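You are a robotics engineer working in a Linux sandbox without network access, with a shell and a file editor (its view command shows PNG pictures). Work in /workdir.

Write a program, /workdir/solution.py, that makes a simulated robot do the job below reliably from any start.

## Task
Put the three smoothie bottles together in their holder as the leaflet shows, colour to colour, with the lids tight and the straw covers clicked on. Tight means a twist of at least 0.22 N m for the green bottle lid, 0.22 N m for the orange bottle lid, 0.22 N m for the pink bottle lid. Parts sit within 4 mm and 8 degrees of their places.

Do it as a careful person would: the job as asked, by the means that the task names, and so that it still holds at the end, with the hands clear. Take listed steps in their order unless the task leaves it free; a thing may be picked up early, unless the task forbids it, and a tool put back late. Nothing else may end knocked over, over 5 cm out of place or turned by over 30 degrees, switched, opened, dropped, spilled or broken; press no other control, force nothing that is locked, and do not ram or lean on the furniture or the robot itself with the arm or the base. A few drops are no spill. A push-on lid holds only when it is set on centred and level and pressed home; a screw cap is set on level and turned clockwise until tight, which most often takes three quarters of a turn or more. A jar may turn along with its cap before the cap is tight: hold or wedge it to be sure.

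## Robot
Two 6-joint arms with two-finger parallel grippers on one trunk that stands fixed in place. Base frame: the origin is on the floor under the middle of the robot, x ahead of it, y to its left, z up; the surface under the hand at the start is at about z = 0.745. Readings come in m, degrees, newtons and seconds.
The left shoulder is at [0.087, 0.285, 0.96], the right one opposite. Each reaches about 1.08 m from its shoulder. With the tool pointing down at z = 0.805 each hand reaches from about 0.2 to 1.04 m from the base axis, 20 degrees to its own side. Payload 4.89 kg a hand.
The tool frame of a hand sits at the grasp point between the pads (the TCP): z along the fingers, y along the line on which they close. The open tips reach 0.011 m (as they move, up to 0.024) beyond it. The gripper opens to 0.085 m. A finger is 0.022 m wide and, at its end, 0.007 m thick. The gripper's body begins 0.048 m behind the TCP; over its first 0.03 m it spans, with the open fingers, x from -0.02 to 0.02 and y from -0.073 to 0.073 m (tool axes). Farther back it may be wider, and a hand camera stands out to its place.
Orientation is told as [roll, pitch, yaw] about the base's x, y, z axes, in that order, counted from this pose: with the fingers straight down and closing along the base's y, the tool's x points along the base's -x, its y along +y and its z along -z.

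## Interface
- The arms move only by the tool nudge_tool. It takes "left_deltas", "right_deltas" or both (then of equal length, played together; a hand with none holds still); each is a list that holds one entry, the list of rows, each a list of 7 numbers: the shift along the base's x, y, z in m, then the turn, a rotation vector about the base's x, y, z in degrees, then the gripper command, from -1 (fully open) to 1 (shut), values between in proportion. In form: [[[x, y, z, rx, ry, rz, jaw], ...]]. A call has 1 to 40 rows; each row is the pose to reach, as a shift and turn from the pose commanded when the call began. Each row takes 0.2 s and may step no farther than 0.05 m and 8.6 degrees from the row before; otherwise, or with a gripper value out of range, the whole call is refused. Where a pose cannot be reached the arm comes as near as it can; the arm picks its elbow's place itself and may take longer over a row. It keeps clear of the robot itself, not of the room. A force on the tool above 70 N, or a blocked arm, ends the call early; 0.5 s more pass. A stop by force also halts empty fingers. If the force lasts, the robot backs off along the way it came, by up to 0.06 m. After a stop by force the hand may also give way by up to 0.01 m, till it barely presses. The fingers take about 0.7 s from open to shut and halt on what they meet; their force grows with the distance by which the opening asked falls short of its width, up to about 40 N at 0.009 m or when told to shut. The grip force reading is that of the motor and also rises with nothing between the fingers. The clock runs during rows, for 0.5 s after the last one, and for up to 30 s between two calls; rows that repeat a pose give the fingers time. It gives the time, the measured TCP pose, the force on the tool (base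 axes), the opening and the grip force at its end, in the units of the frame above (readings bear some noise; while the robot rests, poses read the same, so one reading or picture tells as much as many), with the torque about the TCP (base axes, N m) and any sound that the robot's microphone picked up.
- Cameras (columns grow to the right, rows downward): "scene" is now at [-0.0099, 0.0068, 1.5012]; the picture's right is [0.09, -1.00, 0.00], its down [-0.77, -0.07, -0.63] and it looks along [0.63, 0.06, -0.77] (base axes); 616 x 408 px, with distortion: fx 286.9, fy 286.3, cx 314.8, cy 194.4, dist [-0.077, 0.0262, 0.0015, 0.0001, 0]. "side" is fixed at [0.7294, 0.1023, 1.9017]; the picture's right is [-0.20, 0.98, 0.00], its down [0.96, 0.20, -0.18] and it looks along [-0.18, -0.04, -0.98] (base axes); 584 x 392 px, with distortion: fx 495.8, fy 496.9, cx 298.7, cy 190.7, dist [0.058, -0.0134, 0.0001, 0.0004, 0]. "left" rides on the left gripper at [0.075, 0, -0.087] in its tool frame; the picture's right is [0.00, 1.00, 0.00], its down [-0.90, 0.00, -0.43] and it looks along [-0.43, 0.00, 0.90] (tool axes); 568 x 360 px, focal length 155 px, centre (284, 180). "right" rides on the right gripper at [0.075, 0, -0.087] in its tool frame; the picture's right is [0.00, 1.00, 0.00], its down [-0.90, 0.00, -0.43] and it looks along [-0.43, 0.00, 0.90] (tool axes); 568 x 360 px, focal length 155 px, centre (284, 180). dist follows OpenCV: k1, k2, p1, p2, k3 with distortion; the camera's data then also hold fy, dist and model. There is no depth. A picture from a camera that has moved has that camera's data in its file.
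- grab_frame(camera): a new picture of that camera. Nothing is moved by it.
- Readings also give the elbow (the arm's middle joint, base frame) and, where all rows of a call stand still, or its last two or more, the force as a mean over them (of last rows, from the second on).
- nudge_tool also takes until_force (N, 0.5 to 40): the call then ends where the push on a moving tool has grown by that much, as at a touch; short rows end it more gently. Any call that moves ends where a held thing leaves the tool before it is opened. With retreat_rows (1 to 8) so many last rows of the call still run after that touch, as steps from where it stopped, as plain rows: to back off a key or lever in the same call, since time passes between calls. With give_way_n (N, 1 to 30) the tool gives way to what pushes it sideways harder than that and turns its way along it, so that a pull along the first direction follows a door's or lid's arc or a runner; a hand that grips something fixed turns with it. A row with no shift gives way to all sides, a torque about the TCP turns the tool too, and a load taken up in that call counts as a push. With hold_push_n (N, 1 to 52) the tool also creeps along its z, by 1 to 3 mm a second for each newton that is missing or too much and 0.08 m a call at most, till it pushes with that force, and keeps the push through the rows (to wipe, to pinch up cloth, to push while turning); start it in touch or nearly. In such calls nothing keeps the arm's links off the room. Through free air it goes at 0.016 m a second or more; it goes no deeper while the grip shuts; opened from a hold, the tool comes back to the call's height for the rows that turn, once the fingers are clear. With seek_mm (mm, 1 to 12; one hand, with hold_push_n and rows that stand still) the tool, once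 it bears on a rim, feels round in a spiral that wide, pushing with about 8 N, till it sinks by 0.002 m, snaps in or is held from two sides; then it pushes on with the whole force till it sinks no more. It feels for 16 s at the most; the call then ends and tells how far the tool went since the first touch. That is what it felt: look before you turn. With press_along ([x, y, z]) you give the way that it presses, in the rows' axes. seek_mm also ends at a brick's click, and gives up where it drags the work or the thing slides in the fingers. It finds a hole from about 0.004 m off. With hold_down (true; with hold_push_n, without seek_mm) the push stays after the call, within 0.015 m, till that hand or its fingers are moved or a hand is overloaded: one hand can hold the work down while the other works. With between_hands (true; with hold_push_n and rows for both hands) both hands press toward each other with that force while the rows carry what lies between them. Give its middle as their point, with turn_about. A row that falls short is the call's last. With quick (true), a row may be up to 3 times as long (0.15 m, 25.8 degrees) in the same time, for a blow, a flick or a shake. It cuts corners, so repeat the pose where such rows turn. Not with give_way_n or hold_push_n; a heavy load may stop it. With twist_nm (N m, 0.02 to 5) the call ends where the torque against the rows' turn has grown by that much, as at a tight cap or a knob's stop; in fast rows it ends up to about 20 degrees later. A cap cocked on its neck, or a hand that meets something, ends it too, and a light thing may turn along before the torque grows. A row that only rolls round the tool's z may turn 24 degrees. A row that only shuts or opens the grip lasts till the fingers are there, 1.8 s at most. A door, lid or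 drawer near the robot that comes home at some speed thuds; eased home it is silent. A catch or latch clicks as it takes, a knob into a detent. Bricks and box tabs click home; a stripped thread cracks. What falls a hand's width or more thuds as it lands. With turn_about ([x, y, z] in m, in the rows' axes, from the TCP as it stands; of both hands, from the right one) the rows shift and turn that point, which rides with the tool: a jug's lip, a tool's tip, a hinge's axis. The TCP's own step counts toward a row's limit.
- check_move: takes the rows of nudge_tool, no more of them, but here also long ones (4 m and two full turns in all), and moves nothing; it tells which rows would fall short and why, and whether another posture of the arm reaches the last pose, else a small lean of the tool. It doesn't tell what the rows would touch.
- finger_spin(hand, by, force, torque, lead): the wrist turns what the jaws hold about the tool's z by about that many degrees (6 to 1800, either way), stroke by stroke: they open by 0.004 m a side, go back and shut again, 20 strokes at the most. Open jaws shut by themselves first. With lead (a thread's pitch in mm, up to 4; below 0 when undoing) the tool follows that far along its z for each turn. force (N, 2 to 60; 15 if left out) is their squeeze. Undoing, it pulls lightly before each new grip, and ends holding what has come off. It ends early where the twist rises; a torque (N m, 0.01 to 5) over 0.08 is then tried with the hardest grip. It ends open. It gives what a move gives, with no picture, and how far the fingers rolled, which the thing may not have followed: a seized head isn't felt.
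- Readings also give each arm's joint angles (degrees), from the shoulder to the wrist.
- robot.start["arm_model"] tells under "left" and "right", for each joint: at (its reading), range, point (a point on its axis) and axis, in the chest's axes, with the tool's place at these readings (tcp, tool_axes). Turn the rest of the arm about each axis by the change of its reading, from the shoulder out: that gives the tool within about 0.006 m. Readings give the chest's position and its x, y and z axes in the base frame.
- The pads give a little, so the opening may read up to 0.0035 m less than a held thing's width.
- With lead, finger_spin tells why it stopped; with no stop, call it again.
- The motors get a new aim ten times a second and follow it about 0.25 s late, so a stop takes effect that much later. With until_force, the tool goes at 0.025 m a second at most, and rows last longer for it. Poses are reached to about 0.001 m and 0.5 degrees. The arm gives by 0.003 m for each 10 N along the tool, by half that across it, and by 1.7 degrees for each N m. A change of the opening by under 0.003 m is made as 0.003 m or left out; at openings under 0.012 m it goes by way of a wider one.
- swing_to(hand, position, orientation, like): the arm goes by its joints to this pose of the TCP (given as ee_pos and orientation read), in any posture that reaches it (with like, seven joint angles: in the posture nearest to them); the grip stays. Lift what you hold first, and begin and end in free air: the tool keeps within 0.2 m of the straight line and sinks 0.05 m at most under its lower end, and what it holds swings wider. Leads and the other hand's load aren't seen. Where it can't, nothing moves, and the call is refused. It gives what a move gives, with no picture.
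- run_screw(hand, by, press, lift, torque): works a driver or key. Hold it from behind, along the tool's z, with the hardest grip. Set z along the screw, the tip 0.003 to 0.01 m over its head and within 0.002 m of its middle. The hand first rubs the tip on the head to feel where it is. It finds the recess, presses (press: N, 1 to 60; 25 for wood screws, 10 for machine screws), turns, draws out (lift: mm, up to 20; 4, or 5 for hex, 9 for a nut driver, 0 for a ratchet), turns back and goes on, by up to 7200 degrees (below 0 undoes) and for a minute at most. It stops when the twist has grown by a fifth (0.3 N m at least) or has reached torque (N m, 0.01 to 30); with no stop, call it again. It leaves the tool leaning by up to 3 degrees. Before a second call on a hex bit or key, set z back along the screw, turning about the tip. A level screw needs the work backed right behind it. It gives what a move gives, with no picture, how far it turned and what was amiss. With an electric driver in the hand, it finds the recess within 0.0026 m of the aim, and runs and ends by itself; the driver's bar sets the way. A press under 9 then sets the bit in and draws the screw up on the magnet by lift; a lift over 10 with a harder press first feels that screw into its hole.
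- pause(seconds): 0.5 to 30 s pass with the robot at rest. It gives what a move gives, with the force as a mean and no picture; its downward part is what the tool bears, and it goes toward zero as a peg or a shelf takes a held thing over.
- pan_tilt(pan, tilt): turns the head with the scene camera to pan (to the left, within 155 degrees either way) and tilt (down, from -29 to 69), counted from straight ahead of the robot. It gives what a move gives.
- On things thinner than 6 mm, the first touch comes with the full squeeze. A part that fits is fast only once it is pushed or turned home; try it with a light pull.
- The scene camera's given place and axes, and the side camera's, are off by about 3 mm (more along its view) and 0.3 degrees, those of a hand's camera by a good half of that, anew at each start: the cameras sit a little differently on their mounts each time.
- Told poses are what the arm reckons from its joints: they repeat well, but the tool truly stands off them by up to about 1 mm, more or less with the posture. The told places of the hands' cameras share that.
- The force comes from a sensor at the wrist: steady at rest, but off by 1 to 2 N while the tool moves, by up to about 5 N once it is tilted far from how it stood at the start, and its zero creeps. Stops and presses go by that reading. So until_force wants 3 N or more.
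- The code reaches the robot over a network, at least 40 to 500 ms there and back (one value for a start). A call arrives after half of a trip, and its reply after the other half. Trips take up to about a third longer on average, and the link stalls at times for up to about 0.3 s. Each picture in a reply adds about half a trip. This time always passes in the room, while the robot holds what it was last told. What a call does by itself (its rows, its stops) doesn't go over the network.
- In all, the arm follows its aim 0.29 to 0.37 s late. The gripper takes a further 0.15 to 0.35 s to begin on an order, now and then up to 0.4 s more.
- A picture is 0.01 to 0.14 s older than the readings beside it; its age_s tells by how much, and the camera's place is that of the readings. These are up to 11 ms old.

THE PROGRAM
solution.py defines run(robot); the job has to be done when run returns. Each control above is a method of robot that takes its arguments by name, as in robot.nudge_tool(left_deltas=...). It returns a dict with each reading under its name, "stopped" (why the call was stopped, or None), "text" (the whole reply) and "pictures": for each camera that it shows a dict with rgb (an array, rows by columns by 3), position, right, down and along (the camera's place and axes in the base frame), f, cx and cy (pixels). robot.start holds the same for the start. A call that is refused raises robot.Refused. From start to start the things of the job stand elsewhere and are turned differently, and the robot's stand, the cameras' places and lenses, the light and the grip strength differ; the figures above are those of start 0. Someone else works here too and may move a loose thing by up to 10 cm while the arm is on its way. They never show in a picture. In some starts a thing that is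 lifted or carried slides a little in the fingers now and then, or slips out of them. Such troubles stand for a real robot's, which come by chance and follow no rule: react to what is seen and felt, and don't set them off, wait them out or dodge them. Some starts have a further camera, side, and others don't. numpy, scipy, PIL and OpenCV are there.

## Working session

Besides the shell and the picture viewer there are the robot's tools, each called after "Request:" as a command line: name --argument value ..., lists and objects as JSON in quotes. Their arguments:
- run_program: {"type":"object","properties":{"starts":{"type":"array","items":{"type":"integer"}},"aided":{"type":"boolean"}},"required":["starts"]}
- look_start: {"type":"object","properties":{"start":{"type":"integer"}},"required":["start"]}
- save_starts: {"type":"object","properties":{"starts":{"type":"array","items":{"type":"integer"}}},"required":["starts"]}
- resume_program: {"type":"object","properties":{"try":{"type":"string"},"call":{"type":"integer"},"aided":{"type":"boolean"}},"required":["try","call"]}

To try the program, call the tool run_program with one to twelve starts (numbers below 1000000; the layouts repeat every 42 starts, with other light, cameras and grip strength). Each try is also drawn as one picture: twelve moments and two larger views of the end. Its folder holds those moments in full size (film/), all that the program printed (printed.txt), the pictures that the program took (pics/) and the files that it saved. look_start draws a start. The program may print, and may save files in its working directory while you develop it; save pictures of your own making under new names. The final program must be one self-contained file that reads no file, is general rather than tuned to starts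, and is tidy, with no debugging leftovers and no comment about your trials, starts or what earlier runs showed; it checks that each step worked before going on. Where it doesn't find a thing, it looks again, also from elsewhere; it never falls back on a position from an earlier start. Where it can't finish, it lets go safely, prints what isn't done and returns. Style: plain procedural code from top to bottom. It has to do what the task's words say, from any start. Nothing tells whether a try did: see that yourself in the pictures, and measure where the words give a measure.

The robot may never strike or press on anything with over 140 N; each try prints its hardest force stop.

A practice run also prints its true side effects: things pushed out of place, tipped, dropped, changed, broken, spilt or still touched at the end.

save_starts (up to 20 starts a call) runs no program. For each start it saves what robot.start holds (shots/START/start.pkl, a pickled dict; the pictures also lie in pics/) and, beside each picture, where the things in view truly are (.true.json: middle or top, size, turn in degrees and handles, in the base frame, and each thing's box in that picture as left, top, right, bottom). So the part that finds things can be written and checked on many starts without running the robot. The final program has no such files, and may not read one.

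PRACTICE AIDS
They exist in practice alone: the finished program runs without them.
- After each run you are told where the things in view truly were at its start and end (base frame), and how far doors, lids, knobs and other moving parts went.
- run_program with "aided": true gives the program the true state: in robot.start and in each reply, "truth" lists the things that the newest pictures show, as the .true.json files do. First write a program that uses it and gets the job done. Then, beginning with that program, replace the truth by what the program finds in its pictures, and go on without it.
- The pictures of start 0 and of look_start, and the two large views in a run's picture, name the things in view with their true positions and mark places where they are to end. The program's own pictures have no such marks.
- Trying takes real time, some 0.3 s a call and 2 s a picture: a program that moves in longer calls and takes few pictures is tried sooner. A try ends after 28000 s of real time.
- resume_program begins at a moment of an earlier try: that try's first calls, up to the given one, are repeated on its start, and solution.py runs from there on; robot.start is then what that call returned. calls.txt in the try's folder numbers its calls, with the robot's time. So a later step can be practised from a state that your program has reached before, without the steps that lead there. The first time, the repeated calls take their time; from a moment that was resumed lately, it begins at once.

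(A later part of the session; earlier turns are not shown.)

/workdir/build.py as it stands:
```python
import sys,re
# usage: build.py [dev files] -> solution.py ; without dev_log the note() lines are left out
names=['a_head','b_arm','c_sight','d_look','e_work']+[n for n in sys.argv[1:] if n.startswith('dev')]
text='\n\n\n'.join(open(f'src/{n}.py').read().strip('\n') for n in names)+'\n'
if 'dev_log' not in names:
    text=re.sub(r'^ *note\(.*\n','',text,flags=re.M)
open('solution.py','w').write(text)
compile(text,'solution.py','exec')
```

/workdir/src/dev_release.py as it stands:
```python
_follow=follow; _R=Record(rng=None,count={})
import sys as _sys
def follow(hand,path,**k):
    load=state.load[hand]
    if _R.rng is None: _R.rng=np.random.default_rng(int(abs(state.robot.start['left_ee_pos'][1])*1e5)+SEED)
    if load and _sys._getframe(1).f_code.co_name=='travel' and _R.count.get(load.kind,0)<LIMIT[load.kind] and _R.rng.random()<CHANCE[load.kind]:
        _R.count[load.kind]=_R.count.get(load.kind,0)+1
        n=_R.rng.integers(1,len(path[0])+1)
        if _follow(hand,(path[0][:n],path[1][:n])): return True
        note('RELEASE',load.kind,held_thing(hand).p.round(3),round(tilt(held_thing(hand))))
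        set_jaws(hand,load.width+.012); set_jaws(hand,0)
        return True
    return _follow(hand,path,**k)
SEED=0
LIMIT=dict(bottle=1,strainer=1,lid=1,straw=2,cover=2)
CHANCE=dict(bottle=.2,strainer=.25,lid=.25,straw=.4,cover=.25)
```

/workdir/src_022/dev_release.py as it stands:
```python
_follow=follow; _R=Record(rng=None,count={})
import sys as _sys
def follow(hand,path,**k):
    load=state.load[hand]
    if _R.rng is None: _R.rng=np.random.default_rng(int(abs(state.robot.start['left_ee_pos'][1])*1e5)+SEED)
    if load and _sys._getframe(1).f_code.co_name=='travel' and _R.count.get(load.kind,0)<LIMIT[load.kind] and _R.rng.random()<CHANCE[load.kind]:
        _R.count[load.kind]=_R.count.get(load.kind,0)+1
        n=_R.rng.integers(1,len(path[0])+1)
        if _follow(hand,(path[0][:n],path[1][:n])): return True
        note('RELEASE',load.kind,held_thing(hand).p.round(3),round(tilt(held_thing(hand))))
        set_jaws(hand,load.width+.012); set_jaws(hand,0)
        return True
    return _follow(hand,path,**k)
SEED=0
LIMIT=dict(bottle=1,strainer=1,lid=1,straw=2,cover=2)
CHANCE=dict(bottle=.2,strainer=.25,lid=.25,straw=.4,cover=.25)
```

```bash
cd /workdir; for s in 100 102 105; do echo == $s; grep -v "holder \|press" runs/022_start$s/log.txt | awk '/advance cover green/{p=1} p' | cut -c1-150 | grep -v "found\|at seat\|> adv" | head -60; done
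```

```text
== 100
 453  870.4 studied cover green right 4 [ 0.5992 -0.3811  0.7656] 111 0.85 dz -1.4
 455  873.2 before grasp cover [ 0.3 -1.6  0. ] 0.9 lean 45 0.043
 458  879.1 gripped cover 0.0264 33.7 [-1.3, 1.3, -1.8]
 463  889.7 set down -0.2
 474  908.5 studied cover green right 4 [ 0.6041 -0.4004  0.767 ] 0 0.94 dz 1.2
 476  910.4 before grasp cover [-0.2  0.4  0. ] 0.95 lean 0 0.043
 479  917.7 gripped cover 0.0264 33.8 [0.5, 1.7, -1.3]
 483  924.0 in hand cover 0.5 1.3 0.87
 483  924.0 aim cover [0.4655 0.1041 0.8925] 0.71 [0.6 0.3 0. ] 0.3
 486  930.3 lowered cover (0, 0) True 11.1 [0.6, 1.0, 0.1]
 489  935.8 lowered cover (1.5, 0) True 10.3 [0.2, 1.1, -1.2]
 494  943.6 lowered cover (-1.5, 0) True 11.3 [-0.1, 2.1, -0.4]
 498  951.3 lowered cover (0, 1.4) True 0.7 [0.6, 0.9, 0.1]
 499  951.3   text ['heard: snap']
 511  977.2 studied cover orange right 4 [ 0.5486 -0.1308  0.7706] 91 0.87 dz 1.1
 513  983.1 before grasp cover [-0.2  0.1  0. ] 0.91 lean 38 0.043
 516  989.5 gripped cover 0.0261 34.0 [0.0, 0.6, -0.4]
 519  990.9   text ['stopped in row 20 (right hand): the held thing left the tool; the commanded pose is now the measured one']
 519  995.7 SETBACK advance cover orange the right arm was stopped on its way | stopped in row 20 (right hand): the held thing left the tool; the comm
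 519  995.7 LOST cover [ 0.544 -0.229  0.821]
 556 1066.4 studied cover orange right 4 [ 0.4964 -0.1638  0.7708] 91 0.78 dz 1.6
 559 1076.6 before grasp cover [0.3 0.9 0. ] 0.73 lean 0 0.043
 562 1083.8 gripped cover 0.0264 33.8 [0.3, 0.3, -0.8]
 566 1092.9 set down -0.4
 577 1111.9 studied cover orange right 4 [ 0.5443 -0.2389  0.7705] 90 0.9 dz 1.0
 579 1114.4 before grasp cover [-0.3  0.5  0. ] 0.95 lean 30 0.043
 582 1121.2 gripped cover 0.0261 33.6 [0.5, 0.7, -0.6]
 586 1130.4 set down -0.1
 597 1150.4 studied cover orange right 4 [ 0.5444 -0.2418  0.779 ] 0 0.92 dz 0.8
 599 1152.5 before grasp cover [-0.  0.  0.] 0.94 lean 0 0.043
 602 1158.8 gripped cover 0.0261 34.4 [0.5, 1.0, -0.9]
 605 1160.3   text ['heard: thud', 'stopped in row 20 (right hand): the held thing left the tool; the commanded pose is now the measured one']
 605 1164.9 SETBACK advance cover orange the right arm was stopped on its way | stopped in row 20 (right hand): the held thing left the tool; the comm
 605 1164.9 LOST cover [0.536 0.03  0.957]
 631 1204.8 studied cover pink right 4 [ 0.6525 -0.2064  0.7706] 90 0.9 dz -0.1
 633 1207.6 before grasp cover [ 0.7 -0.1  0. ] 0.96 lean 38 0.043
 636 1214.6 gripped cover 0.0261 33.4 [-0.4, 1.4, -2.7]
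 640 1224.2 set down -2.0
 651 1244.6 studied cover pink right 4 [ 0.625  -0.2019  0.779 ] 0 0.94 dz 0.2
 653 1246.6 before grasp cover [-0.1  0.4  0. ] 0.96 lean 0 0.043
 656 1253.1 gripped cover 0.0267 33.9 [-0.3, 0.9, -1.4]
 660 1258.8 in hand cover 0.8 0.9 0.87
 660 1258.8 aim cover [ 0.4632 -0.0654  0.8925] 0.71 [ 1.4 -0.7  0. ] -0.6
 663 1265.0 lowered cover (0, 0) True 11.4 [0.6, 0.7, -0.3]
 666 1271.3 lowered cover (1.5, 0) True 0.8 [0.3, 1.5, 0.3]
 667 1271.3   text ['heard: snap']
 680 1301.7 studied cover orange left 4 [0.5373 0.0075 0.779 ] 0 0.76 dz 2.9
 682 1304.4 before grasp cover [-0.9 -0.6  0. ] 0.99 lean 15 0.043
 685 1310.2 gripped cover 0.0261 34.0 [0.3, -0.8, 0.3]
 688 1311.6   text ['stopped in row 11 (left hand): the held thing left the tool; the commanded pose is now the measured one']
 688 1314.5 SETBACK advance cover orange the left arm was stopped on its way | stopped in row 11 (left hand): the held thing left the tool; the comman
 688 1314.5 LOST cover [ 0.566 -0.048  0.879]
 723 1380.0 studied cover orange right 4 [ 0.5299 -0.0198  0.7712] 92 0.78 dz 0.9
 725 1382.5 before grasp cover [ 0.5 -0.   0. ] 0.81 lean 20 0.043
 728 1388.0 gripped cover 0.0264 34.1 [0.8, 1.5, 0.2]
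 732 1396.2 set down 1.6
 743 1413.2 studied cover orange right 4 [ 0.5823 -0.2012  0.7705] 90 0.86 dz -0.1
 746 1422.7 before grasp cover [ 1.2 -0.3  0. ] 0.93 lean 38 0.043
 749 1429.0 gripped cover 0.0261 33.9 [-0.1, 1.2, -3.5]
 753 1438.7 set down -0.5
== 102
 483  892.6 studied cover green right 4 [ 0.2529 -0.3266  0.7588] 89 0.85 dz 1.1
 485  894.9 before grasp cover [0.  0.2 0. ] 0.86 lean 30 0.043
 488  901.2 gripped cover 0.0264 28.7 [0.6, 2.0, -0.9]
 493  912.7 set down -2.7
 504  931.8 studied cover green right 4 [ 0.3782 -0.3228  0.779 ] 0 0.93 dz 0.7
 506  933.6 before grasp cover [0.  0.2 0. ] 0.96 lean 0 0.043
 509  939.9 gripped cover 0.0264 28.3 [0.4, 1.9, -0.6]
 513  948.0 in hand cover 1.9 2.6 0.86
 513  948.0 aim cover [0.4144 0.105  0.8925] 0.75 [-0.8  1.   0. ] 0.4
 516  955.0 lowered cover (0, 0) False -3.0 [0.7, 2.4, 1.4]
 517  955.0   text ['heard: snap']
 530  981.6 studied cover orange left 4 [0.5632 0.1177 0.7712] 92 0.61 dz -2.0
 532  985.6 before grasp cover [0.1 1.  0. ] 0.65 lean 2 0.06658101918437302
 535  991.4 gripped cover 0.0489 28.8 [0.1, 0.0, -0.2]
 539 1000.0 set down 1.7
 550 1018.4 studied cover orange left 4 [0.5927 0.2045 0.7707] 89 0.82 dz -1.5
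 552 1022.3 before grasp cover [-0.2  0.9  0. ] 0.87 lean 30 0.043
 555 1027.9 gripped cover 0.0264 28.7 [-0.7, -0.4, 0.4]
 559 1037.4 set down 0.6
 570 1055.3 studied cover orange left 4 [0.5773 0.201  0.779 ] 0 0.88 dz -0.9
 572 1057.1 before grasp cover [0.7 0.5 0. ] 0.94 lean 0 0.043
 575 1062.7 gripped cover 0.0267 28.6 [-0.2, 0.4, 0.2]
 579 1068.4 in hand cover 9.1 5.3 0.22
 579 1068.4 SETBACK advance cover orange the cover has slid in the fingers | None
 581 1073.9 set down 0.2
 592 1094.0 studied cover orange left 4 [0.5776 0.1994 0.779 ] 0 0.88 dz -0.3
 594 1095.8 before grasp cover [0.5 0.5 0. ] 0.94 lean 0 0.043
 597 1102.5 gripped cover 0.0267 28.9 [-0.6, 0.0, 0.3]
 601 1108.2 in hand cover 0.9 5.2 0.41
 601 1108.2 aim cover [0.4136 0.0201 0.8925] 0.68 [ 1.4 -0.9  0. ] 0.2
 605 1115.2 lowered cover (0, 0) True 11.3 [-0.4, 0.2, 0.8]
 608 1120.6 lowered cover (1.5, 0) True 8.9 [-0.8, 0.6, -0.5]
 611 1125.9 lowered cover (-1.5, 0) True 11.3 [-0.6, -0.1, 0.1]
 616 1134.4 lowered cover (0, 1.4) True 0.9 [-1.3, -0.4, 0.8]
 617 1134.4   text ['heard: snap']
 630 1161.1 studied cover pink right 4 [ 0.5863 -0.188   0.7709] 91 0.88 dz 0.6
 632 1163.4 before grasp cover [-0.3 -0.5  0. ] 0.95 lean 30 0.043
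 635 1169.7 gripped cover 0.0261 29.1 [0.3, 2.2, 0.2]
 638 1171.0   text ['stopped in row 23 (right hand): the held thing left the tool; the commanded pose is now the measured one']
 638 1176.2 SETBACK advance cover pink the right arm was stopped on its way | stopped in row 23 (right hand): the held thing left the tool; the comman
 638 1176.2 LOST cover [ 0.577 -0.181  0.804]
 670 1227.3 studied cover pink right 3 [ 1.0101 -0.2018  0.7599] 86 0.62 dz 2.0
 672 1231.8 before grasp cover [1.4 0.2 0. ] 0.93 lean 20 0.06
 675 1237.7 gripped cover 0.0447 28.8 [0.3, 2.3, 1.0]
 679 1246.8 set down 2.7
 690 1264.1 studied cover pink right 4 [ 0.5729 -0.2018  0.7707] 91 0.88 dz 0.8
 692 1267.6 before grasp cover [-0.1  0.7  0. ] 0.97 lean 30 0.043
 695 1273.2 gripped cover 0.0264 28.7 [0.3, 2.6, 0.4]
 699 1282.4 set down 0.1
 710 1300.7 studied cover pink right 4 [ 0.5773 -0.2007  0.779 ] 0 0.94 dz 1.1
 712 1302.4 before grasp cover [-0.3  0.3  0. ] 0.96 lean 0 0.043
 715 1308.7 gripped cover 0.0264 28.8 [0.7, 1.6, 0.0]
 719 1314.1 in hand cover 0.5 0.1 0.9
 719 1314.1 aim cover [ 0.4114 -0.0651  0.8925] 0.68 [ 1.4 -0.9  0. ] -0.3
 722 1321.1 lowered cover (0, 0) True 1.0 [0.0, 1.7, 0.7]
 723 1321.1   text ['heard: snap']
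 727 1329.3 > park left
 727 1329.3 > park right
== 105
 490  895.9 studied cover green right 4 [ 0.4917 -0.3744  0.7709] 91 0.86 dz 1.3
 492  900.0 before grasp cover [-0.1  0.3  0. ] 0.93 lean 30 0.043
 495  906.2 gripped cover 0.0265 29.7 [0.5, 0.5, -0.3]
 499  915.6 set down -0.9
 510  933.5 studied cover green right 4 [ 0.4955 -0.3682  0.779 ] 0 0.86 dz 1.6
 512  935.2 before grasp cover [-0.3  0.4  0. ] 0.94 lean 0 0.043
 515  941.4 gripped cover 0.026 30.1 [-0.7, -0.3, 0.1]
 519  948.9 in hand cover 0.7 3.0 0.82
 519  948.9 aim cover [0.515  0.0591 0.8925] 0.8 [-1.  -0.9  0. ] 0.9
 523  956.9 lowered cover (0, 0) True 0.8 [0.0, -1.0, 1.6]
 524  956.9   text ['heard: snap']
 536  981.6 studied cover orange right 4 [ 0.592  -0.0688  0.7711] 92 0.57 dz 1.4
 538  984.3 before grasp cover [-0.1  0.4  0. ] 0.81 lean 20 0.06
 541  990.5 gripped cover 0.0445 29.7 [-0.7, -1.4, 0.1]
 546 1002.6 set down 1.2
 557 1019.7 studied cover orange right 4 [ 0.5935 -0.2893  0.7712] 92 0.47 dz -1.9
 559 1023.2 before grasp cover [ 0.2 -1.7  0. ] 0.65 lean 30 0.043
 562 1029.2 gripped cover 0.026 29.7 [0.5, -0.4, 0.4]
 566 1038.6 set down -1.1
 577 1056.8 studied cover orange right 4 [ 0.5928 -0.2891  0.779 ] 0 0.57 dz -0.5
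 579 1058.7 before grasp cover [-0.4 -0.9  0. ] 0.45 lean 0 0.043
 582 1065.4 gripped cover 0.0265 29.7 [-1.6, 0.2, 0.4]
 585 1066.7   text ['heard: thud', 'stopped in row 20 (right hand): the held thing left the tool; the commanded pose is now the measured one']
 585 1071.2 SETBACK advance cover orange the right arm was stopped on its way | stopped in row 20 (right hand): the held thing left the tool; the comm
 585 1071.2 LOST cover [ 0.589 -0.016  0.957]
 619 1128.3 studied cover orange right 4 [ 0.588  -0.0419  0.779 ] 0 0.58 dz 0.5
 621 1131.4 before grasp cover [-6.5 -2.3  0. ] 0.0 lean 15 0.043
 621 1131.4 SETBACK advance cover orange the cover has moved | None
 629 1144.3 studied cover pink right 4 [ 0.7078 -0.2352  0.7704] 90 0.64 dz 0.6
 631 1146.8 before grasp cover [ 0.4 -0.2  0. ] 0.53 lean 38 0.043
 634 1153.7 gripped cover 0.026 29.5 [0.0, 1.3, -0.3]
 638 1163.0 set down -1.6
 649 1181.7 studied cover pink right 4 [ 0.6744 -0.2289  0.779 ] 0 0.64 dz 0.7
 651 1183.5 before grasp cover [ 0.5 -0.2  0. ] 0.79 lean 0 0.043
 654 1189.8 gripped cover 0.0265 29.3 [-1.1, -0.1, 0.8]
 658 1195.2 in hand cover 0.9 8.2 0.54
 658 1195.2 aim cover [ 0.5115 -0.1099  0.8925] 0.67 [-1.2  0.7  0. ] -0.3
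 661 1202.1 lowered cover (0, 0) True 0.8 [-1.4, -1.1, 1.7]
 662 1202.1   text ['heard: snap']
 674 1226.7 studied cover orange right 4 [ 0.5483 -0.0593  0.7692] 20 0.1 dz 0.0
 674 1226.7 SETBACK advance cover orange the cover is not where it was | None
 683 1249.2 studied cover orange left 4 [0.6002 0.027  0.779 ] 0 0.59 dz -2.0
 685 1252.0 before grasp cover [0.2 0.6 0. ] 0.75 lean 0 0.043
 688 1257.6 gripped cover 0.0268 29.9 [0.4, 0.7, 0.5]
 692 1264.5 in hand cover 0.9 13.7 0.36
 692 1264.5 aim cover [ 0.5139 -0.0282  0.8925] 0.57 [ 0.7 -3.4  0. ] -0.4
 695 1270.3 lowered cover (0, 0) True 11.5 [0.3, 0.0, 1.8]
 698 1275.7 lowered cover (1.5, 0) True 8.4 [0.6, 0.5, 0.2]
 701 1280.9 lowered cover (-1.5, 0) True 11.3 [0.2, 0.1, 1.3]
 704 1287.1 lowered cover (0, 1.4) True 0.4 [0.3, 0.9, 2.2]
 705 1287.1   text ['heard: snap']
 709 1295.3 > park left
 710 1299.4 > park right
```

```bash
cd /workdir; python - <<'E'
import glob,re,collections
C=collections.defaultdict(collections.Counter)
for f in sorted(glob.glob('runs/01[578]_*/log.txt')+glob.glob('runs/022_*/log.txt')):
    L=open(f).read().split('\n'); cur=None
    for l in L:
        m=re.search(r'before grasp (\w+) .* lean (\d+)',l)
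        if m: lean=int(m[2])
        m=re.search(r'gripped (\w+) ([\d.]+)',l)
        if m:
            cur=(m[1],'down' if lean<5 else 'slant'); C[cur]['n']+=1
        if cur and 'SETBACK' in l:
            for k in ('slid in','slipped','left the tool'):
                if k in l: C[cur][k]+=1; break
        if '> ' in l: cur=None
for k in sorted(C): print(k,dict(C[k]))
E
```

```text
('bottle', 'down') {'n': 154, 'left the tool': 3, 'slid in': 4, 'slipped': 1}
('bottle', 'slant') {'n': 44, 'left the tool': 1}
('cover', 'down') {'n': 210, 'slid in': 9, 'left the tool': 3}
('cover', 'slant') {'n': 210, 'left the tool': 6}
('lid', 'down') {'n': 156, 'slid in': 5, 'left the tool': 1}
('lid', 'slant') {'n': 37, 'left the tool': 1}
('strainer', 'down') {'n': 142}
('strainer', 'slant') {'n': 32, 'left the tool': 1}
('straw', 'down') {'n': 136, 'left the tool': 1}
```

```bash
cd /workdir; sed -i 's/n=_R.rng.integers(1,len(path\[0\])+1)/n=_R.rng.integers(1,len(path[0])+1) if _R.rng.random()<.6 else len(path[0])/; s/^SEED=0/SEED=1/; s/^LIMIT=.*/LIMIT=dict(bottle=1,strainer=1,lid=1,straw=1,cover=1)/; s/^CHANCE=.*/CHANCE=dict(bottle=.1,strainer=.25,lid=.3,straw=.25,cover=.2)/' src/dev_release.py; tail -4 src/dev_release.py; python build.py dev_release dev_log
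```

```text
    return _follow(hand,path,**k)
SEED=1
LIMIT=dict(bottle=1,strainer=1,lid=1,straw=1,cover=1)
CHANCE=dict(bottle=.1,strainer=.25,lid=.3,straw=.25,cover=.2)
```

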